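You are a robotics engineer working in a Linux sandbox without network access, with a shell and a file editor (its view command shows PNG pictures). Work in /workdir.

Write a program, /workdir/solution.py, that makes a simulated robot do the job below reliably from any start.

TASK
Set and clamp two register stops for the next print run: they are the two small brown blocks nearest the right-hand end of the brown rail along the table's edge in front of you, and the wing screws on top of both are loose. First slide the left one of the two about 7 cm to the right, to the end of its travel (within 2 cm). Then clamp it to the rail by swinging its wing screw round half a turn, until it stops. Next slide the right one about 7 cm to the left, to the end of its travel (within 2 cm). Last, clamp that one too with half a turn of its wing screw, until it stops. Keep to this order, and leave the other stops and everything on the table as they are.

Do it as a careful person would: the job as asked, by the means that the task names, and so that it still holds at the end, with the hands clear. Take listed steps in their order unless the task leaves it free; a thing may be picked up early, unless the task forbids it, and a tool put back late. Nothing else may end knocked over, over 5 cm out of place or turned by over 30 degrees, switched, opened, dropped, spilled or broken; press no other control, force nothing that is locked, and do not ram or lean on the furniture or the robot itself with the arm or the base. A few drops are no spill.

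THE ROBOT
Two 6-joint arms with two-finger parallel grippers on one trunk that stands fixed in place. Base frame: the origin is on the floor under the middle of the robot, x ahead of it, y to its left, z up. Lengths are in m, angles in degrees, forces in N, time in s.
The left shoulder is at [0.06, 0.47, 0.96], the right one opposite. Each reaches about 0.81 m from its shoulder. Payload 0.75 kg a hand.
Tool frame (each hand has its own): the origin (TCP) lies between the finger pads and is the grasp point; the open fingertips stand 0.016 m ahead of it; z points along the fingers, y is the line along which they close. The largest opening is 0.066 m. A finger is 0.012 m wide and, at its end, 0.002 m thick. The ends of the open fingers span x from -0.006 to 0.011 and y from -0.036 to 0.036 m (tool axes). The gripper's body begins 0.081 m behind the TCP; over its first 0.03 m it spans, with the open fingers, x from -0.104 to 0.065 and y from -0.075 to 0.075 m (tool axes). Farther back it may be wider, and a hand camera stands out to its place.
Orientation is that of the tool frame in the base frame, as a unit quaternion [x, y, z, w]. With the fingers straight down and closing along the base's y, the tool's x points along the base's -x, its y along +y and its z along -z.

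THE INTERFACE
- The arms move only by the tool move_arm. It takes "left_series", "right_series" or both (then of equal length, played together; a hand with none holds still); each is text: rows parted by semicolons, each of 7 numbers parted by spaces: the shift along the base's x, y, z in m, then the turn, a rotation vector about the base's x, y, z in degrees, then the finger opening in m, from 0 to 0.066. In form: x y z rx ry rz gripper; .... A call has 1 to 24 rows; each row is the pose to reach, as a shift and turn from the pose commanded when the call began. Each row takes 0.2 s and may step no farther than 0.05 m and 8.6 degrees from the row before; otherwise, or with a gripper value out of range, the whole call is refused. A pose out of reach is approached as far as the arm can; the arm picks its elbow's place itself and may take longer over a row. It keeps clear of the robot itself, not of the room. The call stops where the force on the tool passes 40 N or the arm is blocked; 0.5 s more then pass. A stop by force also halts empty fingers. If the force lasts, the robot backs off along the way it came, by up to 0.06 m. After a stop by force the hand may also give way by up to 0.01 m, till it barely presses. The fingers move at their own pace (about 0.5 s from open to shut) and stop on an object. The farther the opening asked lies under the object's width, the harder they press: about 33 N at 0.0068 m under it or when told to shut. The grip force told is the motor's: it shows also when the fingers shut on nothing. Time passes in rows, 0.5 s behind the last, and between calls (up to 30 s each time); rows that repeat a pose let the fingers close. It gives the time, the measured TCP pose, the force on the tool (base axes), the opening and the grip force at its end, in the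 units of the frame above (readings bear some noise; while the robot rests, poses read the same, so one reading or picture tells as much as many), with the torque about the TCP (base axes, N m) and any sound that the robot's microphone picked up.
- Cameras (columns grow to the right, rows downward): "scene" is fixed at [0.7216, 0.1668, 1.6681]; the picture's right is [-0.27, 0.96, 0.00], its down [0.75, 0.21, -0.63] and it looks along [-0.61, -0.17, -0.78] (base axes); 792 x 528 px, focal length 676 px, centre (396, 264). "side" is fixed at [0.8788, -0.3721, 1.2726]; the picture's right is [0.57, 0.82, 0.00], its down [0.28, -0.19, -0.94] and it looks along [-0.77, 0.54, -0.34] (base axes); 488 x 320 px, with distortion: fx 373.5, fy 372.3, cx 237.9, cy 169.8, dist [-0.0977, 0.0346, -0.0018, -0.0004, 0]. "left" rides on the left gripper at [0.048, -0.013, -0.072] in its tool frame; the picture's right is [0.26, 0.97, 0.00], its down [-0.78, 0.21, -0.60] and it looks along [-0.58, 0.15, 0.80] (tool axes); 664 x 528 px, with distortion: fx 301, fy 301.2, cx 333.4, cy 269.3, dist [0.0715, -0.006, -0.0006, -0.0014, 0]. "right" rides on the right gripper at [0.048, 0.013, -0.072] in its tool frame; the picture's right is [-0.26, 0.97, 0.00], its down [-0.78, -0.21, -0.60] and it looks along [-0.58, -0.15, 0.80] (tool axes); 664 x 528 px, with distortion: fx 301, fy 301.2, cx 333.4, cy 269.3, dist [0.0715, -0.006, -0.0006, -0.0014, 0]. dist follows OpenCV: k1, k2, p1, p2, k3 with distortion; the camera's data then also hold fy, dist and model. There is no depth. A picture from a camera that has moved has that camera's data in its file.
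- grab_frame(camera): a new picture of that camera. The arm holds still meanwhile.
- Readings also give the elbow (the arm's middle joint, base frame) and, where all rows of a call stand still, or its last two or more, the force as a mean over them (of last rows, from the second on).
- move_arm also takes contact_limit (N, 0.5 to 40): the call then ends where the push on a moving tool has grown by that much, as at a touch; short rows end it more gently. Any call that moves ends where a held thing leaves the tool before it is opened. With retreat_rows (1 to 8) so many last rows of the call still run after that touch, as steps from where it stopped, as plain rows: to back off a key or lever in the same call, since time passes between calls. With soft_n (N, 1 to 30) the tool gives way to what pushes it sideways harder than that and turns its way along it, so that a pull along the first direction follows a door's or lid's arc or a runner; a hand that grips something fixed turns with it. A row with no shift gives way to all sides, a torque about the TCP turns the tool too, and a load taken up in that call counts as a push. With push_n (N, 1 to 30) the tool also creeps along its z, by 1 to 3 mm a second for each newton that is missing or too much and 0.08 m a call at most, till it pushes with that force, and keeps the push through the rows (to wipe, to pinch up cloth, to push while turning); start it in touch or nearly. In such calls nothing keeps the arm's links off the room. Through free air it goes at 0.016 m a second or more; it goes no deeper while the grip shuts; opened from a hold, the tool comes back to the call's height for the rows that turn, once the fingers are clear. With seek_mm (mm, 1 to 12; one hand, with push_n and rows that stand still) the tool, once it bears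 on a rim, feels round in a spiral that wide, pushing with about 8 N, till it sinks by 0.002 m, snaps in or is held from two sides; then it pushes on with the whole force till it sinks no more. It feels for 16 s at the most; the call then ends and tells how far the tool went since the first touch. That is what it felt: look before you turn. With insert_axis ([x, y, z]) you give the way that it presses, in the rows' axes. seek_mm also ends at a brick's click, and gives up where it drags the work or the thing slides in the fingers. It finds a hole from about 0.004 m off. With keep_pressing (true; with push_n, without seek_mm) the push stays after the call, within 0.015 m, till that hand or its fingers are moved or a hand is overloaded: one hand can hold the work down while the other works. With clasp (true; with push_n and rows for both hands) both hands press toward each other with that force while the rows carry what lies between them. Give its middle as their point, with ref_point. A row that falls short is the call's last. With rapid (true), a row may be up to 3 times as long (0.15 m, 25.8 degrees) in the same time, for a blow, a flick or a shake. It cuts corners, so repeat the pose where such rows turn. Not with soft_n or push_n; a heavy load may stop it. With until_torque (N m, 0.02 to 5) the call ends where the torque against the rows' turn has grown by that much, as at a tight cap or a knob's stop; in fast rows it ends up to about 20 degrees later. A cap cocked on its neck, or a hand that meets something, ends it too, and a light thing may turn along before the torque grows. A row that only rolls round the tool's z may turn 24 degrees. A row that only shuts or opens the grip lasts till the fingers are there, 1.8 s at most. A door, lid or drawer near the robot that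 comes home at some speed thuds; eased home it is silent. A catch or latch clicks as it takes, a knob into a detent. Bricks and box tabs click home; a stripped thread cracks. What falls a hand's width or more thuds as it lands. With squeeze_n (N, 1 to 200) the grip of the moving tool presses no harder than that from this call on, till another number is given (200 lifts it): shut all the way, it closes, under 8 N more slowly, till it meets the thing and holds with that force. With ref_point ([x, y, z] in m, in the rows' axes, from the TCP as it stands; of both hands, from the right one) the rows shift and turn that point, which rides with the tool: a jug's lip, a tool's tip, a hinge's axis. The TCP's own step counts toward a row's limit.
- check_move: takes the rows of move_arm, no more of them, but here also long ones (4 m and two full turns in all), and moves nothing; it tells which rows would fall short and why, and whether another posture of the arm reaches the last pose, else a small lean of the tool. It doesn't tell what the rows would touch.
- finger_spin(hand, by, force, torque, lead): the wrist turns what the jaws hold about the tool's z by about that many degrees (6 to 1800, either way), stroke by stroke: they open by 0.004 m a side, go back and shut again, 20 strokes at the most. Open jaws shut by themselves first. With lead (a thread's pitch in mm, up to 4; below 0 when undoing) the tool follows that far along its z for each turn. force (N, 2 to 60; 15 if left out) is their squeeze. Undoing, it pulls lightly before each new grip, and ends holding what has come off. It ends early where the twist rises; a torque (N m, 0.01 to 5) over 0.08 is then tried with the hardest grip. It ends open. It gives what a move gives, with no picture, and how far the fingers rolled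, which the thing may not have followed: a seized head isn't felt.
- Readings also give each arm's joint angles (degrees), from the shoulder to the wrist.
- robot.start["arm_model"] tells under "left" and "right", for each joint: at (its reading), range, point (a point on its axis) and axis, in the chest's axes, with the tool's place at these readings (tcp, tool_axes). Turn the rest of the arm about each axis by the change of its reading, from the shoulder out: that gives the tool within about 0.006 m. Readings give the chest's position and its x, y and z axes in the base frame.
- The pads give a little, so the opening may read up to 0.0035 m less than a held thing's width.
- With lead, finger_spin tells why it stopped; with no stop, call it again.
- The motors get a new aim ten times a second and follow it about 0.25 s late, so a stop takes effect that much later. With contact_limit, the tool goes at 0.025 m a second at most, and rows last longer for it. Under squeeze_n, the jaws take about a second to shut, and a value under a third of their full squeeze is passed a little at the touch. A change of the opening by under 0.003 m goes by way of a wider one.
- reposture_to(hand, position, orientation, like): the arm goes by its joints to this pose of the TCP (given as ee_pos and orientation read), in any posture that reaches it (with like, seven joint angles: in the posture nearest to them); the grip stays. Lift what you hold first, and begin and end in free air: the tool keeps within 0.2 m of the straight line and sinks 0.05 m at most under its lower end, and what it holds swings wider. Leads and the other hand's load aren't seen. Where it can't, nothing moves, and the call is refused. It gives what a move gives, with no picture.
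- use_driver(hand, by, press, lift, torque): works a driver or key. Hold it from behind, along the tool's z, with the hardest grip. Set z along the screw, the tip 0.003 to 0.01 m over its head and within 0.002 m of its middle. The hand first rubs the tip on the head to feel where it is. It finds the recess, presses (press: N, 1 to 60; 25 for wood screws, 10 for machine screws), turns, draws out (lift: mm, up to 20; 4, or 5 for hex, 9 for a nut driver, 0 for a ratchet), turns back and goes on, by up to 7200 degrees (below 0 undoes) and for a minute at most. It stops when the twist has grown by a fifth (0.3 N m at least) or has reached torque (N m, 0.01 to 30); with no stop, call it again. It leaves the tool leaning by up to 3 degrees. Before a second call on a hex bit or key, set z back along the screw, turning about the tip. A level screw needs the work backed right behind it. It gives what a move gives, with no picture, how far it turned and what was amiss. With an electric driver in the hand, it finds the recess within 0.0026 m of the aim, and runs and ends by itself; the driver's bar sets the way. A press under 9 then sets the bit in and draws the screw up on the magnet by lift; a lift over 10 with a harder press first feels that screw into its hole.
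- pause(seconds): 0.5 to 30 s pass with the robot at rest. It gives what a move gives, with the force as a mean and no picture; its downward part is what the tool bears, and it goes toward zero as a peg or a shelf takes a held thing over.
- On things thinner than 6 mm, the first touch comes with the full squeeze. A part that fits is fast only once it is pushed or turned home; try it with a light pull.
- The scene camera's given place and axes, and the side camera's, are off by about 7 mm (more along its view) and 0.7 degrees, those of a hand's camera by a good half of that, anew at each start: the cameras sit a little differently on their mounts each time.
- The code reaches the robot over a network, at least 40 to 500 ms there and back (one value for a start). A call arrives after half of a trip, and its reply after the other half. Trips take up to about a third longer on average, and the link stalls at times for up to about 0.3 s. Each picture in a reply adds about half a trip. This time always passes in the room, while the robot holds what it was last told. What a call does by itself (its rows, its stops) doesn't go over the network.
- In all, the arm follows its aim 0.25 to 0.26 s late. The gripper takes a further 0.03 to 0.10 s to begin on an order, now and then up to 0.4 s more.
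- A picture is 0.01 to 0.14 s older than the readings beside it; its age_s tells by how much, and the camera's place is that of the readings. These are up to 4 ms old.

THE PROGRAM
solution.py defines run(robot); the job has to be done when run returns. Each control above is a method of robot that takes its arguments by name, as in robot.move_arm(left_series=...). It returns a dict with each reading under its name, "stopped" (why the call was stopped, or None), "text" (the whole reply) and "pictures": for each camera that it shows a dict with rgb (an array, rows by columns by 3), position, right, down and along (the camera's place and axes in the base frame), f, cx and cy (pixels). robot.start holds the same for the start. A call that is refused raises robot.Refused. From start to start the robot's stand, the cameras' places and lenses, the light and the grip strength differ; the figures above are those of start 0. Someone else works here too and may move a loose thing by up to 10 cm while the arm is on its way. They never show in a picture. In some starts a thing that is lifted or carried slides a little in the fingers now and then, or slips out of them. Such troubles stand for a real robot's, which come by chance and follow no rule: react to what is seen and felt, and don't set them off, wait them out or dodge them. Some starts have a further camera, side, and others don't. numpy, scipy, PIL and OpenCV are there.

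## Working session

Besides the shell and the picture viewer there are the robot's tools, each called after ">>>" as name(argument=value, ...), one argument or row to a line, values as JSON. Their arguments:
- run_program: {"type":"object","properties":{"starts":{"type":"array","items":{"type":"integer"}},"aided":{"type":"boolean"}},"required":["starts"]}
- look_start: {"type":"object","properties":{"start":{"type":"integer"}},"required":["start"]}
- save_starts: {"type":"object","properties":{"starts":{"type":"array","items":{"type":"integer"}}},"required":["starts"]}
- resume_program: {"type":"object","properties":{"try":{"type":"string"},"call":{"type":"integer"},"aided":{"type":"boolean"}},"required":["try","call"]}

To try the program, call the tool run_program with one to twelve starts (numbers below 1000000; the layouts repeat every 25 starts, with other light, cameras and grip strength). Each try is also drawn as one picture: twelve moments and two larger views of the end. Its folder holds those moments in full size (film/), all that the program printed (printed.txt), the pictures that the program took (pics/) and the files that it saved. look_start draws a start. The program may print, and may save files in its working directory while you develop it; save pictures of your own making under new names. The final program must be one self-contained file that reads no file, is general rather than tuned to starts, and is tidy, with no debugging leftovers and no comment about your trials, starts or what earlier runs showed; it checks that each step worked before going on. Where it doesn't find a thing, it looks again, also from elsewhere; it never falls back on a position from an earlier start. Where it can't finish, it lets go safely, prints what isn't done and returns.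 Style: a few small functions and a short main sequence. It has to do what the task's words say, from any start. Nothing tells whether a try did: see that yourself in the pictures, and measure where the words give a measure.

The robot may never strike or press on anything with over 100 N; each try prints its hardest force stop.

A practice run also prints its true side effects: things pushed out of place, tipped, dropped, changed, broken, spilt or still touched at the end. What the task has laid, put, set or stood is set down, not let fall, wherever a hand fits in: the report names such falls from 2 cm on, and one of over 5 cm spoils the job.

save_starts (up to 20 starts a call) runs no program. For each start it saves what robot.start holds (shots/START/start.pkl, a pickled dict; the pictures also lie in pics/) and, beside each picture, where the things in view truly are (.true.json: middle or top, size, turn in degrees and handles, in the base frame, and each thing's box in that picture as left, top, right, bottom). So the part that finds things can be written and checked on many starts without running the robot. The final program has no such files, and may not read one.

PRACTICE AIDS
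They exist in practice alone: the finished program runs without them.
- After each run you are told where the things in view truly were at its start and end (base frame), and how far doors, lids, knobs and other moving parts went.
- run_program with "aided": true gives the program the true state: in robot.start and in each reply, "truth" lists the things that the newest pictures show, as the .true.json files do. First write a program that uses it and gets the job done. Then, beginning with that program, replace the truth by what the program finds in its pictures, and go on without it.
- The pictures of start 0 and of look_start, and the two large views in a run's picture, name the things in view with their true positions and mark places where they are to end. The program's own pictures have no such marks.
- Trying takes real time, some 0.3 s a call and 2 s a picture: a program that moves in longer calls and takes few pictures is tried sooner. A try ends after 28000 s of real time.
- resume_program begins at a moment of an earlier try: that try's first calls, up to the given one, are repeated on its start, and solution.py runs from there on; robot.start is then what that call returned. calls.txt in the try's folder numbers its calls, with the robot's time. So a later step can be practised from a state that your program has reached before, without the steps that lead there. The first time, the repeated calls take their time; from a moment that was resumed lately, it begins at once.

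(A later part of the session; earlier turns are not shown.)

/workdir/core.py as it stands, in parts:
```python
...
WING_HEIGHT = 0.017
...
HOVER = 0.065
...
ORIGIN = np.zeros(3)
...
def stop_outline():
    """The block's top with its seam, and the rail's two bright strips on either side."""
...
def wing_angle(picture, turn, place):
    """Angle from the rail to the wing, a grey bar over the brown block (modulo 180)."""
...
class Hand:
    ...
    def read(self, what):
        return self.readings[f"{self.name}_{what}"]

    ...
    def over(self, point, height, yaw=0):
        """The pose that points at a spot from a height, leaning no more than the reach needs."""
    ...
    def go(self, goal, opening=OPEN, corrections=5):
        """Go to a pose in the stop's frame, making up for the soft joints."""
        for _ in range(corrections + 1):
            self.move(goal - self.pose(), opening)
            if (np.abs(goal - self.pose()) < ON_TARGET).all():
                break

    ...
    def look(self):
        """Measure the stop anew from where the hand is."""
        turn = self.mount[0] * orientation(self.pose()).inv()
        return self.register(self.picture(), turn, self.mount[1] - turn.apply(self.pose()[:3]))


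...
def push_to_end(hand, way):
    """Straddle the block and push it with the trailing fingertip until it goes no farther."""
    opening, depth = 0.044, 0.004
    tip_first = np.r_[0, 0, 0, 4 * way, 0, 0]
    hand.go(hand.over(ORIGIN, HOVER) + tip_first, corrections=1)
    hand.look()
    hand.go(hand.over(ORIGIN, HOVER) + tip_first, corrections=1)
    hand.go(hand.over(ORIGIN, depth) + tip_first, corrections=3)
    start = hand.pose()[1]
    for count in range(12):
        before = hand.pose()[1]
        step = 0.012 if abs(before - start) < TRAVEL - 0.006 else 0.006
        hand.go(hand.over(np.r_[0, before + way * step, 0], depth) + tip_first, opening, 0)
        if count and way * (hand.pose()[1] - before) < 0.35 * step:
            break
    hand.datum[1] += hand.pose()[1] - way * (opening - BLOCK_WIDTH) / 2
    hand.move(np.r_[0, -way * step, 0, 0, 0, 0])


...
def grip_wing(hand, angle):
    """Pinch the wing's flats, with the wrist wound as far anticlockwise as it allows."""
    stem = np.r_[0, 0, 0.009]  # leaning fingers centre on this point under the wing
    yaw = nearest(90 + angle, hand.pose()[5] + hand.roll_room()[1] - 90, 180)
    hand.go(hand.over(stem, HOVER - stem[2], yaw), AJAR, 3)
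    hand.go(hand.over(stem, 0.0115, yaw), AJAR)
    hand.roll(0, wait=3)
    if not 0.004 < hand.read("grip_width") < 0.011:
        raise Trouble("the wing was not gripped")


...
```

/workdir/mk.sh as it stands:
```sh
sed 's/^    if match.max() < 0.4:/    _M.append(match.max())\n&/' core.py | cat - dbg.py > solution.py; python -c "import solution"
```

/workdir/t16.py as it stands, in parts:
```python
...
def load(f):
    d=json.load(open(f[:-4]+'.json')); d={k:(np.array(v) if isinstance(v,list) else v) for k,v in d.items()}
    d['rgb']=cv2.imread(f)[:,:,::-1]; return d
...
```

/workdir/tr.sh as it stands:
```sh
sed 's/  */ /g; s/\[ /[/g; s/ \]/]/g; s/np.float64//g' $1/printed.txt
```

```bash
cd /workdir && ./tr.sh runs/012_start110 | grep -E 'FIT|DATUM|==' | tail -22 | cut -c1-100 && cat > ov2.py <<'EOF'
import pickle,sys,numpy as np,cv2
from core import *
from PIL import Image
L=pickle.load(open(sys.argv[1]+'/log.pkl','rb'))
S=[e for e in L if e['kind']=='stop' and 'T' in e]
ims=[]
for k in map(int,sys.argv[2:]):
    e=S[k];p=e['pic']
    K=np.array([[p['f'],0,p['cx']],[0,p['fy'],p['cy']],[0,0,1]])
    pr=lambda X:cv2.projectPoints(e['T'].apply(X)+e['P'],np.zeros(3),np.zeros(3),K,np.array(p['dist']))[0][:,0]
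    a=np.radians(wing_angle(p,e['T'],e['P']))
    uv=pr(stop_outline()[0]); c=pr(np.array([[0.005,0,0.005]]))[0]
    bar=pr(np.array([[-np.sin(a)*t,np.cos(a)*t,WING_HEIGHT] for t in np.linspace(-.0115,.0115,7)]))
    x0,y0=int(c[0]-90),int(c[1]-90)
    im=cv2.resize(np.ascontiguousarray(p['rgb'][max(y0,0):y0+180,x0:x0+180]),None,fx=3,fy=3,interpolation=cv2.INTER_CUBIC)
    for pts,col in((uv,(0,255,0)),(bar,(255,0,0))):
        for u,v in pts: cv2.circle(im,(int((u-x0+.5)*3),int((v-max(y0,0)+.5)*3)),1,col,-1)
    ims.append(im); print(k,e['m'],np.degrees(a))
Image.fromarray(np.hstack(ims)).save('ov.png')
EOF
python ov2.py runs/012_start110 -3 -1
```

```text
FIT fing 0.83 [-0.2 0. 0.3] [-4.5 -2.4 6.1]
FIT stop 0.60 [-2.5 -2.9 3.7] [2.6 -1.1 -6.2]
DATUM [437.6 -431. 861.3 -2.8 -2.8 4.]
FIT stop 0.51 [-0. -0.4 0.7] [1.9 1.3 -2.3]
DATUM [439. -429.7 859. -2.9 -3.2 4.7]
== push_to_end None
FIT fing 0.82 [-0.2 0.1 0.2] [-4.6 -3.1 5.2]
FIT stop 0.58 [-2.3 -3.3 3.9] [5.6 -4. -6.7]
DATUM [439.8 -358.4 857.8 -2.5 -3.5 4.]
== slide None
FIT stop 0.55 [0.7 -0.1 0.5] [-0.7 2. 3.6]
DATUM [439.1 -357.1 861.3 -1.8 -3.6 4.6]
== view_wing -4.5
== grip_wing None
== turn_wing (204, True)
FIT fing 0.80 [-0.2 0.1 0.3] [-4.4 -2.7 5.5]
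FIT stop 0.60 [-2.7 -3.4 3.7] [5.4 -3.8 -6.8]
DATUM [439.5 -357.8 857.9 -2.9 -3.5 3.9]
FIT stop 0.56 [1.4 0.1 0.6] [-0.7 2. 3.8]
DATUM [439. -357.3 861.7 -1.5 -3.4 4.6]
== view_wing -5.0
== clamp None
-3 0.5505553761530467 -4.5
-1 0.5626672392701277 -5.0
```

View /workdir/ov.png

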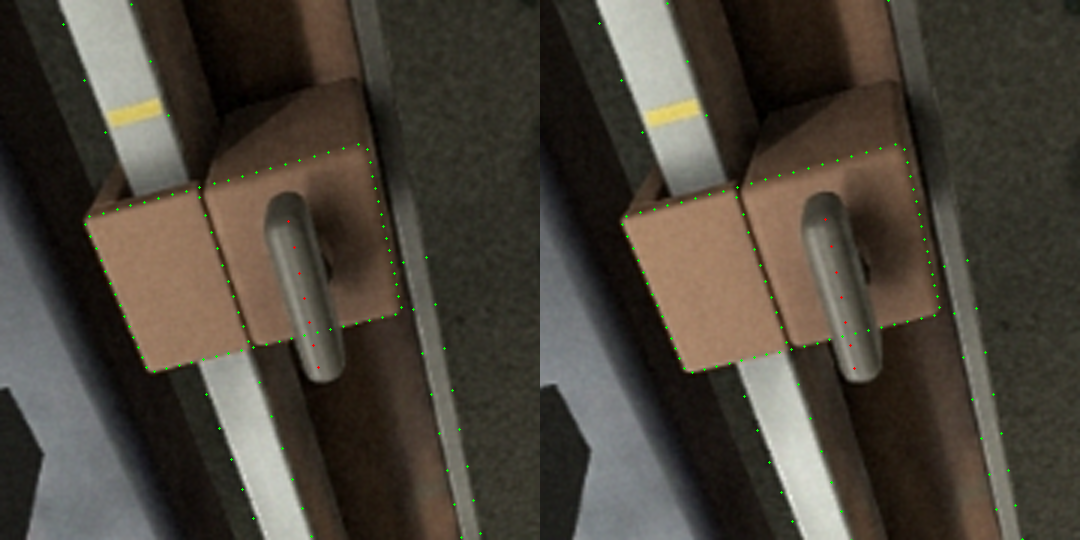

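```bash
cd /workdir && cat > mm.py <<'EOF'
import sys,numpy as np
R={'locate':[],'push':[],'wing':[]}
for d in sys.argv[1:]:
    L=[l for l in open(d+'/printed.txt')]
    for k,l in enumerate(L):
        if l.startswith('FIT stop'):
            t='locate' if L[k-1].startswith('SIGHT') else 'wing' if L[k+2].startswith('== view_wing') else 'push'
            R[t].append((float(l.split()[2]),d[5:],k))
        if l.startswith('TROUBLE fit'): print(d,l)
for t,v in R.items(): print(t,len(v),np.median([a[0] for a in v]),sorted(v)[:5])
EOF
python mm.py runs/008* runs/009* runs/011* runs/012*; grep -h '^SIGHT' runs/011*/printed.txt runs/012*/printed.txt | grep -oE '\(([0-9]+),' | tr -d '(,' | sort -n | uniq -c | head -20 | tr '\n' ' '
```

```text
locate 156 0.59 [(0.52, '009_start58', 41), (0.52, '009_start71', 119), (0.52, '009_start71', 149), (0.52, '012_start101', 87), (0.53, '009_start71', 89)]
push 88 0.56 [(0.44, '009_start71', 93), (0.46, '012_start114', 99), (0.48, '012_start110', 19), (0.49, '009_start58', 19), (0.49, '011_start58', 94)]
wing 116 0.56 [(0.48, '009_start71', 153), (0.49, '009_start71', 123), (0.51, '011_start5', 177), (0.52, '009_start67', 181), (0.52, '011_start5', 145)]
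      1 14       1 16       1 20       3 22       1 24       3 27       6 28       5 29       5 30       7 31       2 32       7 33       9 34      19 35      24 36      14 37      12 38      19 39      12 40      15 41 
```

```bash
cd /workdir && cat > ov3.py <<'EOF'
import pickle,sys,numpy as np,cv2
from core import *
from PIL import Image
ims=[]
for d in sys.argv[1:]:
    S=[e for e in pickle.load(open(d+'/log.pkl','rb')) if e['kind']=='stop' and 'T' in e]
    e=min(S,key=lambda e:e['m']);p=e['pic']
    K=np.array([[p['f'],0,p['cx']],[0,p['fy'],p['cy']],[0,0,1]])
    pr=lambda X:cv2.projectPoints(e['T'].apply(X)+e['P'],np.zeros(3),np.zeros(3),K,np.array(p['dist']))[0][:,0]
    im=np.ascontiguousarray(p['rgb']).copy()
    for u,v in pr(stop_outline()[0]): cv2.circle(im,(int(u+.5),int(v+.5)),1,(0,255,0),-1)
    ims.append(im[:400,60:600]); print(e['m'])
Image.fromarray(np.hstack(ims)).save('ov.png')
EOF
python ov3.py runs/009_start71 runs/012_start114; for d in runs/011* runs/012*; do ./tr.sh $d | grep -E '^SIGHT.*\((14|16|20|22|24),' | sed "s|^|$d |"; done
```

```text
0.4387706087106119
0.4571697877823759
runs/011_start70 SIGHT [(14, (0.443), (0.626))]
runs/011_start89 SIGHT [(28, (0.435), (-0.43)), (20, (0.435), (0.056))]
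runs/011_start89 SIGHT [(29, (0.435), (-0.43)), (22, (0.437), (0.058)), (22, (0.435), (0.058)), (22, (0.433), (0.058))]
runs/012_start101 SIGHT [(24, (0.345), (-0.162))]
runs/012_start114 SIGHT [(16, (0.425), (0.61))]
```

View /workdir/ov.png

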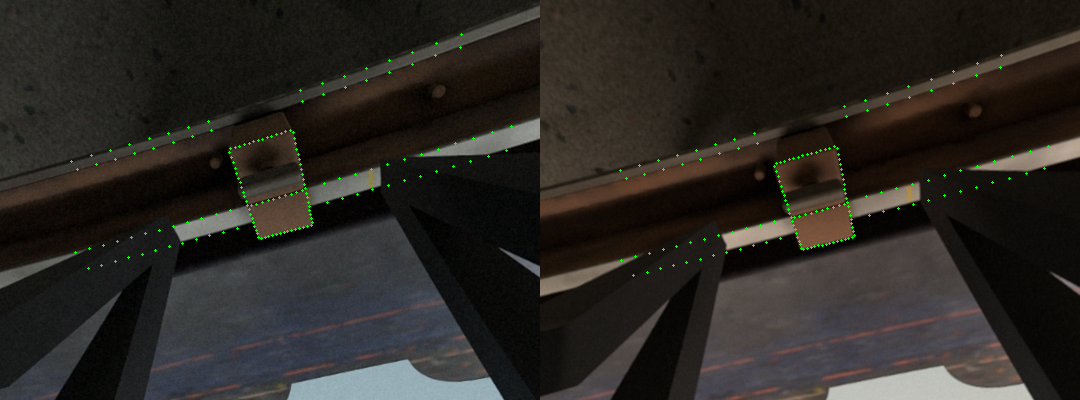

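```bash
cd /workdir && python - <<'EOF'
s=open('core.py').read()
def rep(a,b):
    global s
    assert s.count(a)==1,a
    s=s.replace(a,b)
rep('''    hand.look()
    hand.go(hand.over(ORIGIN, HOVER) + tip_first''','''    with suppress(Trouble):  # a closer look only refines the one from above
        hand.look()
    hand.go(hand.over(ORIGIN, HOVER) + tip_first''')
rep("stem = np.r_[0, 0, 0.009]","stem = np.r_[0, 0, 0.01]")
rep("hand.over(stem, 0.0115, yaw)","hand.over(stem, 0.013, yaw)")
open('core.py','w').write(s)
EOF
sh mk.sh; cp solution.py sol_dbg.py; cp core.py solution.py; python -m pyflakes solution.py 2>/dev/null; awk 'length>100' solution.py; wc -l solution.py
```

```text
427 solution.py
```

>>> run_program(
  starts=[205,306,407,508,611,716,822,920,1013,1117,1224,1339],
)

```text
start 205: the program ran to its end; ended at 148 s after 113 calls; force stops 0; side effects: none; picture: runs/013_start205/film.png
truly, at the start (base frame, m): third near register stop middle [0.443, 0.07, 0.843], slid to -0.03 (shut -0.04, open 0.04); third near wing screw middle [0.438, 0.07, 0.875], turned to 180.0 degrees (shut 0.0, open 180.0); fourth near register stop middle [0.443, -0.43, 0.843], slid to 0.03 (shut -0.04, open 0.04); fourth near wing screw middle [0.438, -0.43, 0.875], turned to 180.0 degrees (shut 0.0, open 180.0); second near wing screw middle [0.438, 0.497, 0.875], turned to 0.0 degrees (shut 0.0, open 180.0); second near register stop middle [0.443, 0.497, 0.843], slid to 0.0 (shut -0.04, open 0.04); wide squeegee middle [0.53, 0.596, 0.895], turned -91.0 degrees
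truly, at the end (base frame, m): third near register stop middle [0.443, 0.0, 0.843], slid to 0.04 (shut -0.04, open 0.04); third near wing screw middle [0.438, 0.0, 0.875], turned to -0.1 degrees (shut 0.0, open 180.0); fourth near register stop middle [0.443, -0.36, 0.843], slid to -0.0399 (shut -0.04, open 0.04); fourth near wing screw middle [0.438, -0.36, 0.875], turned to -0.1 degrees (shut 0.0, open 180.0); second near register stop middle [0.443, 0.497, 0.843], slid to 0.0 (shut -0.04, open 0.04); wide squeegee middle [0.53, 0.596, 0.895], turned -91.0 degrees; front panel of the fourth station middle [0.698, -0.413, 0.85], its own corners [[0.656, -0.269, 0.85], [0.656, -0.558, 0.85], [0.766, -0.558, 0.85], [0.766, -0.269, 0.85]], 100% lying open
truly, parts that move: third near register stop slides from -40 (shut) to 40 (open) mm: -30 at the start, -30 to 40 on the way, 40 at the end; third near wing screw turns from 0 (shut) to 180 (open) degrees: 180 at the start, -0.1 to 180 on the way, -0.1 at the end; fourth near register stop slides from -40 (shut) to 40 (open) mm: 30 at the start, -40 to 30 on the way, -39.9 at the end; fourth near wing screw turns from 0 (shut) to 180 (open) degrees: 180 at the start, -0.1 to 180 on the way, -0.1 at the end; second near wing screw turns from 0 (shut) to 180 (open) degrees: 0 at the start, 0 to 0 on the way, 0 at the end; second near register stop slides from -40 (shut) to 40 (open) mm: 0 at the start, 0 to 0 on the way, 0 at the end

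start 306: the program ran to its end; ended at 168 s after 121 calls; force stops 0; side effects: none; picture: runs/013_start306/film.png
truly, at the start (base frame, m): third near register stop middle [0.343, 0.32, 0.843], slid to -0.03 (shut -0.04, open 0.04); third near wing screw middle [0.338, 0.32, 0.875], turned to 180.0 degrees (shut 0.0, open 180.0); fourth near register stop middle [0.343, -0.18, 0.843], slid to 0.03 (shut -0.04, open 0.04); fourth near wing screw middle [0.338, -0.18, 0.875], turned to 180.0 degrees (shut 0.0, open 180.0); front panel of the third station middle [0.584, 0.294, 0.85], its own corners [[0.537, 0.444, 0.85], [0.545, 0.145, 0.85], [0.653, 0.146, 0.85], [0.653, 0.443, 0.85]], 100% lying open; front panel of the fourth station middle [0.598, -0.163, 0.85], its own corners [[0.556, -0.019, 0.85], [0.556, -0.308, 0.85], [0.666, -0.308, 0.85], [0.666, -0.019, 0.85]], 100% lying open
truly, at the end (base frame, m): third near register stop middle [0.343, 0.25, 0.843], slid to 0.0397 (shut -0.04, open 0.04); third near wing screw middle [0.338, 0.25, 0.875], turned to -0.1 degrees (shut 0.0, open 180.0); fourth near register stop middle [0.343, -0.11, 0.843], slid to -0.04 (shut -0.04, open 0.04); fourth near wing screw middle [0.338, -0.11, 0.875], turned to -0.1 degrees (shut 0.0, open 180.0); front panel of the third station middle [0.584, 0.294, 0.85], its own corners [[0.537, 0.444, 0.85], [0.545, 0.145, 0.85], [0.653, 0.146, 0.85], [0.653, 0.443, 0.85]], 100% lying open; front panel of the fourth station middle [0.598, -0.163, 0.85], its own corners [[0.556, -0.019, 0.85], [0.556, -0.308, 0.85], [0.666, -0.308, 0.85], [0.666, -0.019, 0.85]], 100% lying open
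truly, parts that move: third near register stop slides from -40 (shut) to 40 (open) mm: -30 at the start, -30 to 40 on the way, 39.7 at the end; third near wing screw turns from 0 (shut) to 180 (open) degrees: 180 at the start, -0.1 to 180 on the way, -0.1 at the end; fourth near register stop slides from -40 (shut) to 40 (open) mm: 30 at the start, -40 to 30 on the way, -40 at the end; fourth near wing screw turns from 0 (shut) to 180 (open) degrees: 180 at the start, -0.1 to 180 on the way, -0.1 at the end

start 407: the program ran to its end; ended at 195 s after 139 calls; force stops 0; side effects: none; picture: runs/013_start407/film.png
truly, at the start (base frame, m): third near register stop middle [0.343, 0.27, 0.843], slid to -0.03 (shut -0.04, open 0.04); third near wing screw middle [0.338, 0.27, 0.875], turned to 180.0 degrees (shut 0.0, open 180.0); fourth near register stop middle [0.343, -0.23, 0.843], slid to 0.03 (shut -0.04, open 0.04); fourth near wing screw middle [0.338, -0.23, 0.875], turned to 180.0 degrees (shut 0.0, open 180.0); front panel of the third station middle [0.584, 0.243, 0.85], its own corners [[0.537, 0.394, 0.85], [0.545, 0.095, 0.85], [0.653, 0.096, 0.85], [0.654, 0.393, 0.85]], 100% lying open; front panel of the fourth station middle [0.598, -0.213, 0.85], its own corners [[0.556, -0.069, 0.85], [0.556, -0.358, 0.85], [0.665, -0.358, 0.85], [0.666, -0.069, 0.85]], 100% lying open
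truly, at the end (base frame, m): third near register stop middle [0.343, 0.2, 0.843], slid to 0.04 (shut -0.04, open 0.04); third near wing screw middle [0.338, 0.2, 0.875], turned to -0.0 degrees (shut 0.0, open 180.0); fourth near register stop middle [0.343, -0.16, 0.843], slid to -0.04 (shut -0.04, open 0.04); fourth near wing screw middle [0.338, -0.16, 0.875], turned to -0.0 degrees (shut 0.0, open 180.0); front panel of the third station middle [0.584, 0.243, 0.85], its own corners [[0.537, 0.394, 0.85], [0.545, 0.095, 0.85], [0.653, 0.096, 0.85], [0.654, 0.393, 0.85]], 100% lying open; front panel of the fourth station middle [0.598, -0.213, 0.85], its own corners [[0.556, -0.069, 0.85], [0.556, -0.358, 0.85], [0.665, -0.358, 0.85], [0.666, -0.069, 0.85]], 100% lying open; second near wing screw middle [0.338, 0.697, 0.875], turned to 0.0 degrees (shut 0.0, open 180.0)
truly, parts that move: third near register stop slides from -40 (shut) to 40 (open) mm: -30 at the start, -30 to 40 on the way, 40 at the end; third near wing screw turns from 0 (shut) to 180 (open) degrees: 180 at the start, -0.1 to 180 on the way, -0 at the end; fourth near register stop slides from -40 (shut) to 40 (open) mm: 30 at the start, -40 to 30 on the way, -40 at the end; fourth near wing screw turns from 0 (shut) to 180 (open) degrees: 180 at the start, -0 to 180 on the way, -0 at the end; second near register stop slides from -40 (shut) to 40 (open) mm: 0 at the start, 0 to 0 on the way, 0 at the end; second near wing screw turns from 0 (shut) to 180 (open) degrees: 0 at the start, 0 to 0 on the way, 0 at the end

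start 508: the program ran to its end; ended at 172 s after 117 calls; force stops 0; side effects: none; picture: runs/013_start508/film.png
truly, at the start (base frame, m): third near register stop middle [0.443, 0.07, 0.843], slid to -0.03 (shut -0.04, open 0.04); third near wing screw middle [0.438, 0.07, 0.875], turned to 180.0 degrees (shut 0.0, open 180.0); fourth near register stop middle [0.442, -0.43, 0.843], slid to 0.03 (shut -0.04, open 0.04); fourth near wing screw middle [0.438, -0.43, 0.875], turned to 180.0 degrees (shut 0.0, open 180.0)
truly, at the end (base frame, m): third near register stop middle [0.443, 0.0, 0.843], slid to 0.0395 (shut -0.04, open 0.04); third near wing screw middle [0.438, 0.0, 0.875], turned to -0.0 degrees (shut 0.0, open 180.0); fourth near register stop middle [0.442, -0.36, 0.843], slid to -0.04 (shut -0.04, open 0.04); fourth near wing screw middle [0.438, -0.36, 0.875], turned to -0.1 degrees (shut 0.0, open 180.0); second near register stop middle [0.443, 0.497, 0.843], slid to 0.0 (shut -0.04, open 0.04); wide squeegee middle [0.53, 0.596, 0.895], turned -91.0 degrees; front panel of the fourth station middle [0.698, -0.413, 0.85], its own corners [[0.656, -0.269, 0.85], [0.656, -0.558, 0.85], [0.765, -0.558, 0.85], [0.766, -0.269, 0.85]], 100% lying open
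truly, parts that move: third near register stop slides from -40 (shut) to 40 (open) mm: -30 at the start, -30 to 40 on the way, 39.5 at the end; third near wing screw turns from 0 (shut) to 180 (open) degrees: 180 at the start, -0.1 to 180 on the way, -0 at the end; fourth near register stop slides from -40 (shut) to 40 (open) mm: 30 at the start, -40 to 30 on the way, -40 at the end; fourth near wing screw turns from 0 (shut) to 180 (open) degrees: 180 at the start, -0.1 to 180 on the way, -0.1 at the end; second near wing screw turns from 0 (shut) to 180 (open) degrees: 0 at the start, 0 to 0 on the way, 0 at the end; second near register stop slides from -40 (shut) to 40 (open) mm: 0 at the start, 0 to 0 on the way, 0 at the end

start 611: the program ran to its end; ended at 180 s after 134 calls; force stops 0; side effects: none; picture: runs/013_start611/film.png
truly, at the start (base frame, m): third near register stop middle [0.243, 0.27, 0.843], slid to -0.03 (shut -0.04, open 0.04); third near wing screw middle [0.238, 0.27, 0.875], turned to 180.0 degrees (shut 0.0, open 180.0); fourth near register stop middle [0.243, -0.23, 0.843], slid to 0.03 (shut -0.04, open 0.04); fourth near wing screw middle [0.238, -0.23, 0.875], turned to 180.0 degrees (shut 0.0, open 180.0); front panel of the fourth station middle [0.498, -0.213, 0.85], its own corners [[0.456, -0.069, 0.85], [0.456, -0.358, 0.85], [0.565, -0.358, 0.85], [0.566, -0.069, 0.85]], 100% lying open; front panel of the third station middle [0.484, 0.243, 0.85], its own corners [[0.437, 0.394, 0.85], [0.445, 0.095, 0.85], [0.553, 0.096, 0.85], [0.554, 0.393, 0.85]], 100% lying open
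truly, at the end (base frame, m): third near register stop middle [0.243, 0.202, 0.843], slid to 0.038 (shut -0.04, open 0.04); third near wing screw middle [0.238, 0.202, 0.875], turned to -0.0 degrees (shut 0.0, open 180.0); fourth near register stop middle [0.243, -0.16, 0.843], slid to -0.04 (shut -0.04, open 0.04); fourth near wing screw middle [0.238, -0.16, 0.875], turned to -0.0 degrees (shut 0.0, open 180.0); front panel of the third station middle [0.484, 0.243, 0.85], its own corners [[0.437, 0.394, 0.85], [0.445, 0.095, 0.85], [0.553, 0.096, 0.85], [0.554, 0.393, 0.85]], 100% lying open; front panel of the fourth station middle [0.498, -0.213, 0.85], its own corners [[0.456, -0.069, 0.85], [0.456, -0.358, 0.85], [0.565, -0.358, 0.85], [0.566, -0.069, 0.85]], 100% lying open; second near wing screw middle [0.238, 0.697, 0.875], turned to 0.0 degrees (shut 0.0, open 180.0)
truly, parts that move: third near register stop slides from -40 (shut) to 40 (open) mm: -30 at the start, -30 to 40 on the way, 38 at the end; third near wing screw turns from 0 (shut) to 180 (open) degrees: 180 at the start, -0 to 180 on the way, -0 at the end; fourth near register stop slides from -40 (shut) to 40 (open) mm: 30 at the start, -40 to 30 on the way, -40 at the end; fourth near wing screw turns from 0 (shut) to 180 (open) degrees: 180 at the start, -0.1 to 180 on the way, -0 at the end; second near register stop slides from -40 (shut) to 40 (open) mm: 0 at the start, 0 to 0 on the way, 0 at the end; second near wing screw turns from 0 (shut) to 180 (open) degrees: 0 at the start, 0 to 0 on the way, 0 at the end

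start 716: the program ran to its end; ended at 171 s after 121 calls; force stops 0; side effects: none; picture: runs/013_start716/film.png
truly, at the start (base frame, m): third near register stop middle [0.393, 0.27, 0.843], slid to -0.03 (shut -0.04, open 0.04); third near wing screw middle [0.388, 0.27, 0.875], turned to 180.0 degrees (shut 0.0, open 180.0); fourth near register stop middle [0.393, -0.23, 0.843], slid to 0.03 (shut -0.04, open 0.04); fourth near wing screw middle [0.388, -0.23, 0.875], turned to 180.0 degrees (shut 0.0, open 180.0)
truly, at the end (base frame, m): third near register stop middle [0.393, 0.2, 0.843], slid to 0.04 (shut -0.04, open 0.04); third near wing screw middle [0.388, 0.2, 0.875], turned to -0.0 degrees (shut 0.0, open 180.0); fourth near register stop middle [0.393, -0.161, 0.843], slid to -0.0394 (shut -0.04, open 0.04); fourth near wing screw middle [0.388, -0.161, 0.875], turned to -0.1 degrees (shut 0.0, open 180.0); front panel of the third station middle [0.634, 0.244, 0.85], its own corners [[0.587, 0.394, 0.85], [0.595, 0.095, 0.85], [0.703, 0.096, 0.85], [0.703, 0.393, 0.85]], 100% lying open; front panel of the fourth station middle [0.648, -0.213, 0.85], its own corners [[0.606, -0.069, 0.85], [0.606, -0.358, 0.85], [0.716, -0.358, 0.85], [0.716, -0.069, 0.85]], 100% lying open
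truly, parts that move: third near register stop slides from -40 (shut) to 40 (open) mm: -30 at the start, -30 to 40 on the way, 40 at the end; third near wing screw turns from 0 (shut) to 180 (open) degrees: 180 at the start, -0 to 180 on the way, -0 at the end; fourth near register stop slides from -40 (shut) to 40 (open) mm: 30 at the start, -40 to 30 on the way, -39.4 at the end; fourth near wing screw turns from 0 (shut) to 180 (open) degrees: 180 at the start, -0.1 to 180 on the way, -0.1 at the end; second near register stop slides from -40 (shut) to 40 (open) mm: 0 at the start, 0 to 0 on the way, 0 at the end

start 822: the program ran to its end; ended at 187 s after 114 calls; force stops 0; side effects: none; picture: runs/013_start822/film.png
truly, at the start (base frame, m): third near register stop middle [0.293, 0.12, 0.843], slid to -0.03 (shut -0.04, open 0.04); third near wing screw middle [0.288, 0.12, 0.875], turned to 180.0 degrees (shut 0.0, open 180.0); fourth near register stop middle [0.293, -0.38, 0.843], slid to 0.03 (shut -0.04, open 0.04); fourth near wing screw middle [0.288, -0.38, 0.875], turned to 180.0 degrees (shut 0.0, open 180.0); second near wing screw middle [0.288, 0.547, 0.875], turned to 0.0 degrees (shut 0.0, open 180.0); second near register stop middle [0.293, 0.547, 0.843], slid to 0.0 (shut -0.04, open 0.04); wide squeegee middle [0.38, 0.646, 0.895], turned -91.0 degrees; front panel of the fourth station middle [0.548, -0.363, 0.85], its own corners [[0.506, -0.219, 0.85], [0.506, -0.508, 0.85], [0.616, -0.508, 0.85], [0.616, -0.219, 0.85]], 100% lying open
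truly, at the end (base frame, m): third near register stop middle [0.293, 0.05, 0.843], slid to 0.04 (shut -0.04, open 0.04); third near wing screw middle [0.288, 0.05, 0.875], turned to -0.0 degrees (shut 0.0, open 180.0); fourth near register stop middle [0.293, -0.31, 0.843], slid to -0.04 (shut -0.04, open 0.04); fourth near wing screw middle [0.288, -0.31, 0.875], turned to -0.0 degrees (shut 0.0, open 180.0); second near wing screw middle [0.288, 0.547, 0.875], turned to 0.0 degrees (shut 0.0, open 180.0); second near register stop middle [0.293, 0.547, 0.843], slid to 0.0 (shut -0.04, open 0.04); front panel of the fourth station middle [0.548, -0.363, 0.85], its own corners [[0.506, -0.219, 0.85], [0.506, -0.508, 0.85], [0.616, -0.508, 0.85], [0.616, -0.219, 0.85]], 100% lying open; wide squeegee middle [0.38, 0.646, 0.895], turned -91.0 degrees; front panel of the third station middle [0.534, 0.094, 0.85], its own corners [[0.487, 0.244, 0.85], [0.495, -0.055, 0.85], [0.603, -0.054, 0.85], [0.603, 0.243, 0.85]], 100% lying open
truly, parts that move: third near register stop slides from -40 (shut) to 40 (open) mm: -30 at the start, -30 to 40 on the way, 40 at the end; third near wing screw turns from 0 (shut) to 180 (open) degrees: 180 at the start, -0.1 to 180 on the way, -0 at the end; fourth near register stop slides from -40 (shut) to 40 (open) mm: 30 at the start, -40 to 30 on the way, -40 at the end; fourth near wing screw turns from 0 (shut) to 180 (open) degrees: 180 at the start, -0.1 to 180 on the way, -0 at the end; second near wing screw turns from 0 (shut) to 180 (open) degrees: 0 at the start, 0 to 0 on the way, 0 at the end; second near register stop slides from -40 (shut) to 40 (open) mm: 0 at the start, 0 to 0 on the way, 0 at the end

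start 920: the program ran to its end; ended at 158 s after 115 calls; force stops 0; side effects: none; picture: runs/013_start920/film.png
truly, at the start (base frame, m): third near register stop middle [0.443, 0.07, 0.843], slid to -0.03 (shut -0.04, open 0.04); third near wing screw middle [0.438, 0.07, 0.875], turned to 180.0 degrees (shut 0.0, open 180.0); fourth near register stop middle [0.443, -0.43, 0.843], slid to 0.03 (shut -0.04, open 0.04); fourth near wing screw middle [0.438, -0.43, 0.875], turned to 180.0 degrees (shut 0.0, open 180.0); second near wing screw middle [0.438, 0.497, 0.875], turned to 0.0 degrees (shut 0.0, open 180.0); second near register stop middle [0.443, 0.497, 0.843], slid to 0.0 (shut -0.04, open 0.04); wide squeegee middle [0.53, 0.596, 0.895], turned -91.0 degrees
truly, at the end (base frame, m): third near register stop middle [0.443, 0.0, 0.843], slid to 0.04 (shut -0.04, open 0.04); third near wing screw middle [0.438, 0.0, 0.875], turned to -0.0 degrees (shut 0.0, open 180.0); fourth near register stop middle [0.443, -0.36, 0.843], slid to -0.04 (shut -0.04, open 0.04); fourth near wing screw middle [0.438, -0.36, 0.875], turned to -0.1 degrees (shut 0.0, open 180.0); second near register stop middle [0.443, 0.497, 0.843], slid to 0.0 (shut -0.04, open 0.04); wide squeegee middle [0.53, 0.596, 0.895], turned -91.0 degrees; front panel of the fourth station middle [0.698, -0.413, 0.85], its own corners [[0.656, -0.269, 0.85], [0.656, -0.558, 0.85], [0.766, -0.558, 0.85], [0.766, -0.269, 0.85]], 100% lying open
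truly, parts that move: third near register stop slides from -40 (shut) to 40 (open) mm: -30 at the start, -30 to 40 on the way, 40 at the end; third near wing screw turns from 0 (shut) to 180 (open) degrees: 180 at the start, -0.1 to 180 on the way, -0 at the end; fourth near register stop slides from -40 (shut) to 40 (open) mm: 30 at the start, -40 to 30 on the way, -40 at the end; fourth near wing screw turns from 0 (shut) to 180 (open) degrees: 180 at the start, -0.1 to 180 on the way, -0.1 at the end; second near wing screw turns from 0 (shut) to 180 (open) degrees: 0 at the start, 0 to 0 on the way, 0 at the end; second near register stop slides from -40 (shut) to 40 (open) mm: 0 at the start, 0 to 0 on the way, 0 at the end

start 1013: the program ran to its end; ended at 183 s after 122 calls; force stops 0; side effects: none; picture: runs/013_start1013/film.png
truly, at the start (base frame, m): third near register stop middle [0.343, 0.27, 0.843], slid to -0.03 (shut -0.04, open 0.04); third near wing screw middle [0.338, 0.27, 0.875], turned to 180.0 degrees (shut 0.0, open 180.0); fourth near register stop middle [0.343, -0.23, 0.843], slid to 0.03 (shut -0.04, open 0.04); fourth near wing screw middle [0.338, -0.23, 0.875], turned to 180.0 degrees (shut 0.0, open 180.0); front panel of the third station middle [0.584, 0.244, 0.85], its own corners [[0.537, 0.394, 0.85], [0.545, 0.095, 0.85], [0.653, 0.096, 0.85], [0.653, 0.393, 0.85]], 100% lying open; front panel of the fourth station middle [0.598, -0.213, 0.85], its own corners [[0.556, -0.069, 0.85], [0.556, -0.358, 0.85], [0.666, -0.358, 0.85], [0.666, -0.069, 0.85]], 100% lying open
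truly, at the end (base frame, m): third near register stop middle [0.343, 0.2, 0.843], slid to 0.04 (shut -0.04, open 0.04); third near wing screw middle [0.338, 0.2, 0.875], turned to -0.1 degrees (shut 0.0, open 180.0); fourth near register stop middle [0.343, -0.16, 0.843], slid to -0.04 (shut -0.04, open 0.04); fourth near wing screw middle [0.338, -0.16, 0.875], turned to -0.1 degrees (shut 0.0, open 180.0); front panel of the third station middle [0.584, 0.244, 0.85], its own corners [[0.537, 0.394, 0.85], [0.545, 0.095, 0.85], [0.653, 0.096, 0.85], [0.653, 0.393, 0.85]], 100% lying open; front panel of the fourth station middle [0.598, -0.213, 0.85], its own corners [[0.556, -0.069, 0.85], [0.556, -0.358, 0.85], [0.666, -0.358, 0.85], [0.666, -0.069, 0.85]], 100% lying open; second near wing screw middle [0.338, 0.697, 0.875], turned to 0.0 degrees (shut 0.0, open 180.0)
truly, parts that move: third near register stop slides from -40 (shut) to 40 (open) mm: -30 at the start, -30 to 40 on the way, 40 at the end; third near wing screw turns from 0 (shut) to 180 (open) degrees: 180 at the start, -0.1 to 180 on the way, -0.1 at the end; fourth near register stop slides from -40 (shut) to 40 (open) mm: 30 at the start, -40 to 30 on the way, -40 at the end; fourth near wing screw turns from 0 (shut) to 180 (open) degrees: 180 at the start, -0.1 to 180 on the way, -0.1 at the end; second near wing screw turns from 0 (shut) to 180 (open) degrees: 0 at the start, 0 to 0 on the way, 0 at the end; second near register stop slides from -40 (shut) to 40 (open) mm: 0 at the start, 0 to 0 on the way, 0 at the end

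start 1117: the program ran to its end; ended at 184 s after 139 calls; force stops 0; side effects: none; picture: runs/013_start1117/film.png
truly, at the start (base frame, m): third near register stop middle [0.243, 0.27, 0.843], slid to -0.03 (shut -0.04, open 0.04); third near wing screw middle [0.238, 0.27, 0.875], turned to 180.0 degrees (shut 0.0, open 180.0); fourth near register stop middle [0.243, -0.23, 0.843], slid to 0.03 (shut -0.04, open 0.04); fourth near wing screw middle [0.238, -0.23, 0.875], turned to 180.0 degrees (shut 0.0, open 180.0); front panel of the third station middle [0.484, 0.243, 0.85], its own corners [[0.437, 0.394, 0.85], [0.445, 0.095, 0.85], [0.553, 0.096, 0.85], [0.554, 0.393, 0.85]], 100% lying open; front panel of the fourth station middle [0.498, -0.213, 0.85], its own corners [[0.456, -0.069, 0.85], [0.456, -0.358, 0.85], [0.565, -0.358, 0.85], [0.566, -0.069, 0.85]], 100% lying open
truly, at the end (base frame, m): third near register stop middle [0.243, 0.2, 0.843], slid to 0.0395 (shut -0.04, open 0.04); third near wing screw middle [0.238, 0.2, 0.875], turned to -0.1 degrees (shut 0.0, open 180.0); fourth near register stop middle [0.243, -0.161, 0.843], slid to -0.0394 (shut -0.04, open 0.04); fourth near wing screw middle [0.238, -0.161, 0.875], turned to -0.0 degrees (shut 0.0, open 180.0); front panel of the third station middle [0.484, 0.243, 0.85], its own corners [[0.437, 0.394, 0.85], [0.445, 0.095, 0.85], [0.553, 0.096, 0.85], [0.554, 0.393, 0.85]], 100% lying open; front panel of the fourth station middle [0.498, -0.213, 0.85], its own corners [[0.456, -0.069, 0.85], [0.456, -0.358, 0.85], [0.565, -0.358, 0.85], [0.566, -0.069, 0.85]], 100% lying open; second near wing screw middle [0.238, 0.697, 0.875], turned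 to 0.0 degrees (shut 0.0, open 180.0)
truly, parts that move: third near register stop slides from -40 (shut) to 40 (open) mm: -30 at the start, -30 to 40 on the way, 39.5 at the end; third near wing screw turns from 0 (shut) to 180 (open) degrees: 180 at the start, -0.1 to 180 on the way, -0.1 at the end; fourth near register stop slides from -40 (shut) to 40 (open) mm: 30 at the start, -40 to 30 on the way, -39.4 at the end; fourth near wing screw turns from 0 (shut) to 180 (open) degrees: 180 at the start, -0.1 to 180 on the way, -0 at the end; second near wing screw turns from 0 (shut) to 180 (open) degrees: 0 at the start, 0 to 0 on the way, 0 at the end; second near register stop slides from -40 (shut) to 40 (open) mm: 0 at the start, 0 to 0 on the way, 0 at the end

start 1224: the program ran to its end; ended at 157 s after 114 calls; force stops 0; side effects: none; picture: runs/013_start1224/film.png
truly, at the start (base frame, m): third near register stop middle [0.293, 0.12, 0.843], slid to -0.03 (shut -0.04, open 0.04); third near wing screw middle [0.288, 0.12, 0.875], turned to 180.0 degrees (shut 0.0, open 180.0); fourth near register stop middle [0.293, -0.38, 0.843], slid to 0.03 (shut -0.04, open 0.04); fourth near wing screw middle [0.288, -0.38, 0.875], turned to 180.0 degrees (shut 0.0, open 180.0); second near wing screw middle [0.288, 0.547, 0.875], turned to 0.0 degrees (shut 0.0, open 180.0); second near register stop middle [0.293, 0.547, 0.843], slid to 0.0 (shut -0.04, open 0.04); wide squeegee middle [0.38, 0.646, 0.895], turned -91.0 degrees; front panel of the fourth station middle [0.548, -0.363, 0.85], its own corners [[0.506, -0.219, 0.85], [0.506, -0.508, 0.85], [0.616, -0.508, 0.85], [0.616, -0.219, 0.85]], 100% lying open
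truly, at the end (base frame, m): third near register stop middle [0.293, 0.05, 0.843], slid to 0.04 (shut -0.04, open 0.04); third near wing screw middle [0.288, 0.05, 0.875], turned to -0.1 degrees (shut 0.0, open 180.0); fourth near register stop middle [0.293, -0.31, 0.843], slid to -0.04 (shut -0.04, open 0.04); fourth near wing screw middle [0.288, -0.31, 0.875], turned to -0.1 degrees (shut 0.0, open 180.0); second near wing screw middle [0.288, 0.547, 0.875], turned to 0.0 degrees (shut 0.0, open 180.0); second near register stop middle [0.293, 0.547, 0.843], slid to 0.0 (shut -0.04, open 0.04); front panel of the fourth station middle [0.548, -0.363, 0.85], its own corners [[0.506, -0.219, 0.85], [0.506, -0.508, 0.85], [0.616, -0.508, 0.85], [0.616, -0.219, 0.85]], 100% lying open; wide squeegee middle [0.38, 0.646, 0.895], turned -91.0 degrees
truly, parts that move: third near register stop slides from -40 (shut) to 40 (open) mm: -30 at the start, -30 to 40 on the way, 40 at the end; third near wing screw turns from 0 (shut) to 180 (open) degrees: 180 at the start, -0.1 to 180 on the way, -0.1 at the end; fourth near register stop slides from -40 (shut) to 40 (open) mm: 30 at the start, -40 to 30 on the way, -40 at the end; fourth near wing screw turns from 0 (shut) to 180 (open) degrees: 180 at the start, -0.1 to 180 on the way, -0.1 at the end; second near wing screw turns from 0 (shut) to 180 (open) degrees: 0 at the start, 0 to 0 on the way, 0 at the end; second near register stop slides from -40 (shut) to 40 (open) mm: 0 at the start, 0 to 0 on the way, 0 at the end

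start 1339: the program ran to its end; ended at 232 s after 137 calls; force stops 1, the hardest at 40 N; side effects: none; picture: runs/013_start1339/film.png
truly, at the start (base frame, m): third near register stop middle [0.443, 0.07, 0.843], slid to -0.03 (shut -0.04, open 0.04); third near wing screw middle [0.438, 0.07, 0.875], turned to 180.0 degrees (shut 0.0, open 180.0); fourth near register stop middle [0.443, -0.43, 0.843], slid to 0.03 (shut -0.04, open 0.04); fourth near wing screw middle [0.438, -0.43, 0.875], turned to 180.0 degrees (shut 0.0, open 180.0); second near wing screw middle [0.438, 0.497, 0.875], turned to 0.0 degrees (shut 0.0, open 180.0); second near register stop middle [0.443, 0.497, 0.843], slid to 0.0 (shut -0.04, open 0.04); wide squeegee middle [0.53, 0.596, 0.895], turned -91.0 degrees
truly, at the end (base frame, m): third near register stop middle [0.443, 0.004, 0.843], slid to 0.0363 (shut -0.04, open 0.04); third near wing screw middle [0.438, 0.004, 0.875], turned to -0.0 degrees (shut 0.0, open 180.0); fourth near register stop middle [0.443, -0.36, 0.843], slid to -0.04 (shut -0.04, open 0.04); fourth near wing screw middle [0.438, -0.36, 0.875], turned to -0.0 degrees (shut 0.0, open 180.0); second near wing screw middle [0.438, 0.497, 0.875], turned to 0.0 degrees (shut 0.0, open 180.0); second near register stop middle [0.443, 0.497, 0.843], slid to 0.0 (shut -0.04, open 0.04); wide squeegee middle [0.53, 0.596, 0.895], turned -91.0 degrees; front panel of the fourth station middle [0.698, -0.413, 0.85], its own corners [[0.656, -0.269, 0.85], [0.656, -0.558, 0.85], [0.766, -0.558, 0.85], [0.766, -0.269, 0.85]], 100% lying open
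truly, parts that move: third near register stop slides from -40 (shut) to 40 (open) mm: -30 at the start, -30 to 40 on the way, 36.3 at the end; third near wing screw turns from 0 (shut) to 180 (open) degrees: 180 at the start, -0.1 to 180 on the way, -0 at the end; fourth near register stop slides from -40 (shut) to 40 (open) mm: 30 at the start, -40 to 30 on the way, -40 at the end; fourth near wing screw turns from 0 (shut) to 180 (open) degrees: 180 at the start, -0 to 180 on the way, -0 at the end; second near wing screw turns from 0 (shut) to 180 (open) degrees: 0 at the start, 0 to 0 on the way, 0 at the end; second near register stop slides from -40 (shut) to 40 (open) mm: 0 at the start, 0 to 0 on the way, 0 at the end
```

```bash
cd /workdir && wc -c runs/013*/printed.txt | head -13; cmp solution.py runs/013_start1339/solution.py && echo same; grep -n -i stop runs/013_start1339/calls.txt | head; awk '{print $4}' runs/013_start1339/calls.txt | cut -c1 | tr -d '\n'; echo; awk '{print $4}' runs/013_start407/calls.txt | cut -c1 | tr -d '\n'; echo;  awk '{print $4}' runs/013_start205/calls.txt | cut -c1 | tr -d '\n'; echo; grep -nE 'open\(|pickle|print\(|truth|#' solution.py
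```

```text
0 runs/013_start1013/printed.txt
0 runs/013_start1117/printed.txt
0 runs/013_start1224/printed.txt
0 runs/013_start1339/printed.txt
0 runs/013_start205/printed.txt
0 runs/013_start306/printed.txt
0 runs/013_start407/printed.txt
0 runs/013_start508/printed.txt
0 runs/013_start611/printed.txt
0 runs/013_start716/printed.txt
0 runs/013_start822/printed.txt
0 runs/013_start920/printed.txt
0 total
same
rgrgrggrgmmgmmmmmmmmmmmmmmmmmrgmgmmmmmmmmmmmrgmmgmmmmmmmmmmmmmmmmmmrgmmmgmmmrrgmmgmmmmmmmmmmmmmmmmmmmrgmmgmmmmmmmmmmmmmmmmmmmmmmrgmmgmmmr
rgrgrggrgmmgmmmmmmmmmmmmmmmrgmmgmmmmmmmmmmmmmmmmmmmmrgmmmgmmmrrgmgmmmmmmmmmmmmmmmmmrgmmgmmmmmmmmmmmmmmmmmmmmmrgmmmgmmmmmmmmmmmmmmrgmmmgmmmr
rgrgrggrgmgmmmmmmmmmmmmmmmmrgmgmmmmmmmmmmmmmmmmmmrgmmgmmmrrgmgmmmmmmmmmmmmmmmmrgmmgmmmmmmmmmmmmmmmmmmmmrgmmmgmmmr
16:HAND_LENGTH = 0.2     # wrist to TCP
17:EASY_REACH = 0.57     # shoulder to wrist, with the elbow still bent
22:SEARCH_HEIGHT = 0.86  # plane in which stops are sought; a close look measures their height
23:STRIP_OFFSET = 0.0215  # from the screw to the rail's bright strip
27:STILL_LOOSE = 100     # turn of the wing up to which the stop slides freely
39:# ---------------------------------------------------------------- seeing
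144:# ---------------------------------------------------------------- moving
166:        self.aim = np.zeros(6)    # the pose commanded
168:        self.datum = np.zeros(6)  # what the readings would be with the tool at the stop's origin
169:        self.backdrops = []       # pictures with the table behind the fingers
170:        self.mount = None         # the tool's turn and place in the camera's frame
262:# ---------------------------------------------------------------- the job
329:    with suppress(Trouble):  # a closer look only refines the one from above
364:    stem = np.r_[0, 0, 0.01]  # leaning fingers centre on this point under the wing
427:        print(f"Stopped because {reason}. Not done: {', '.join(to_do) or 'nothing'}.")
```

View /workdir/runs/013_start1339/film.png

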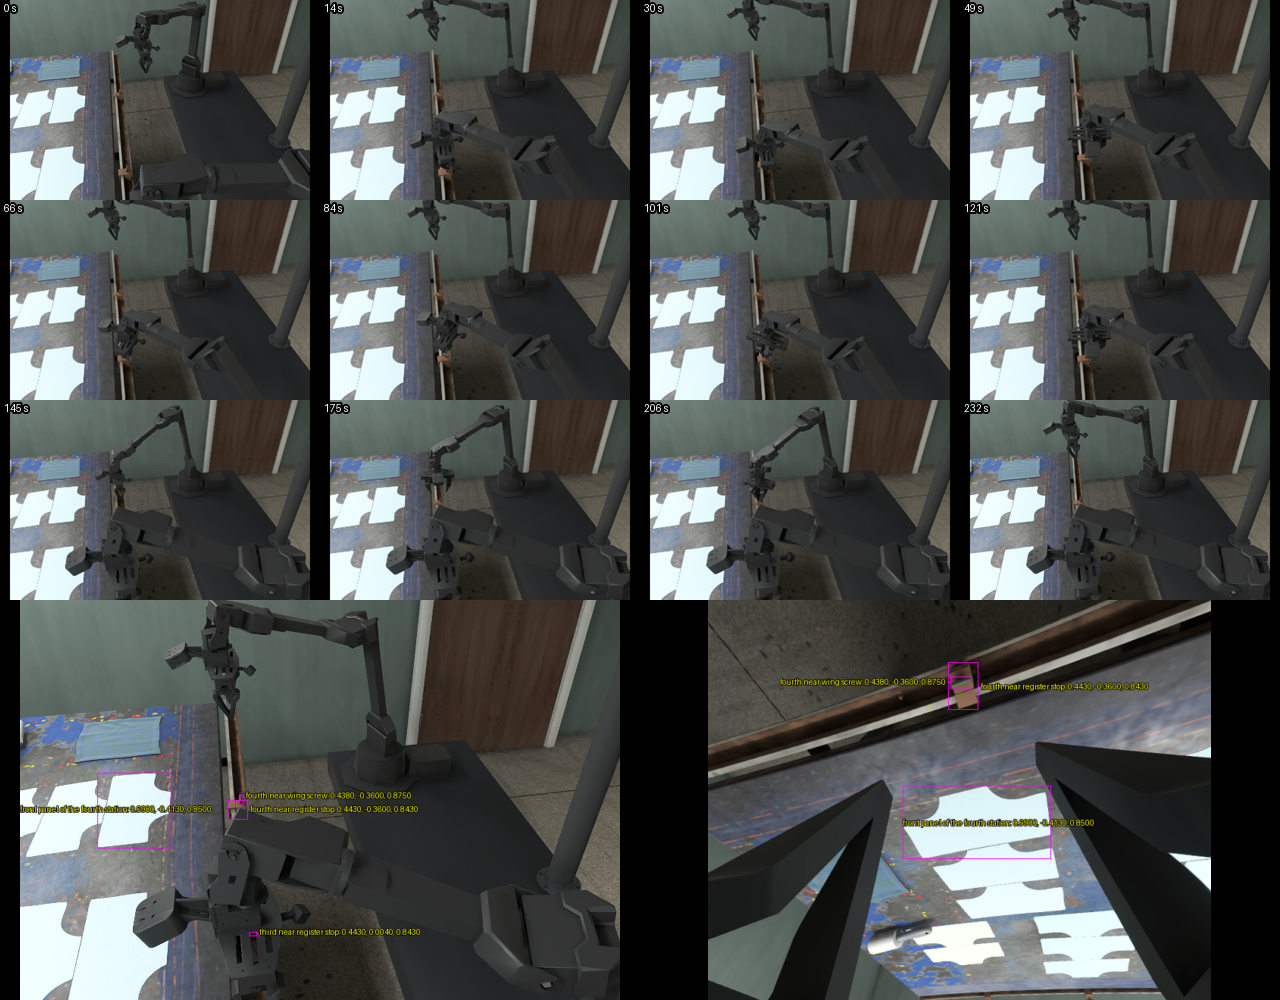

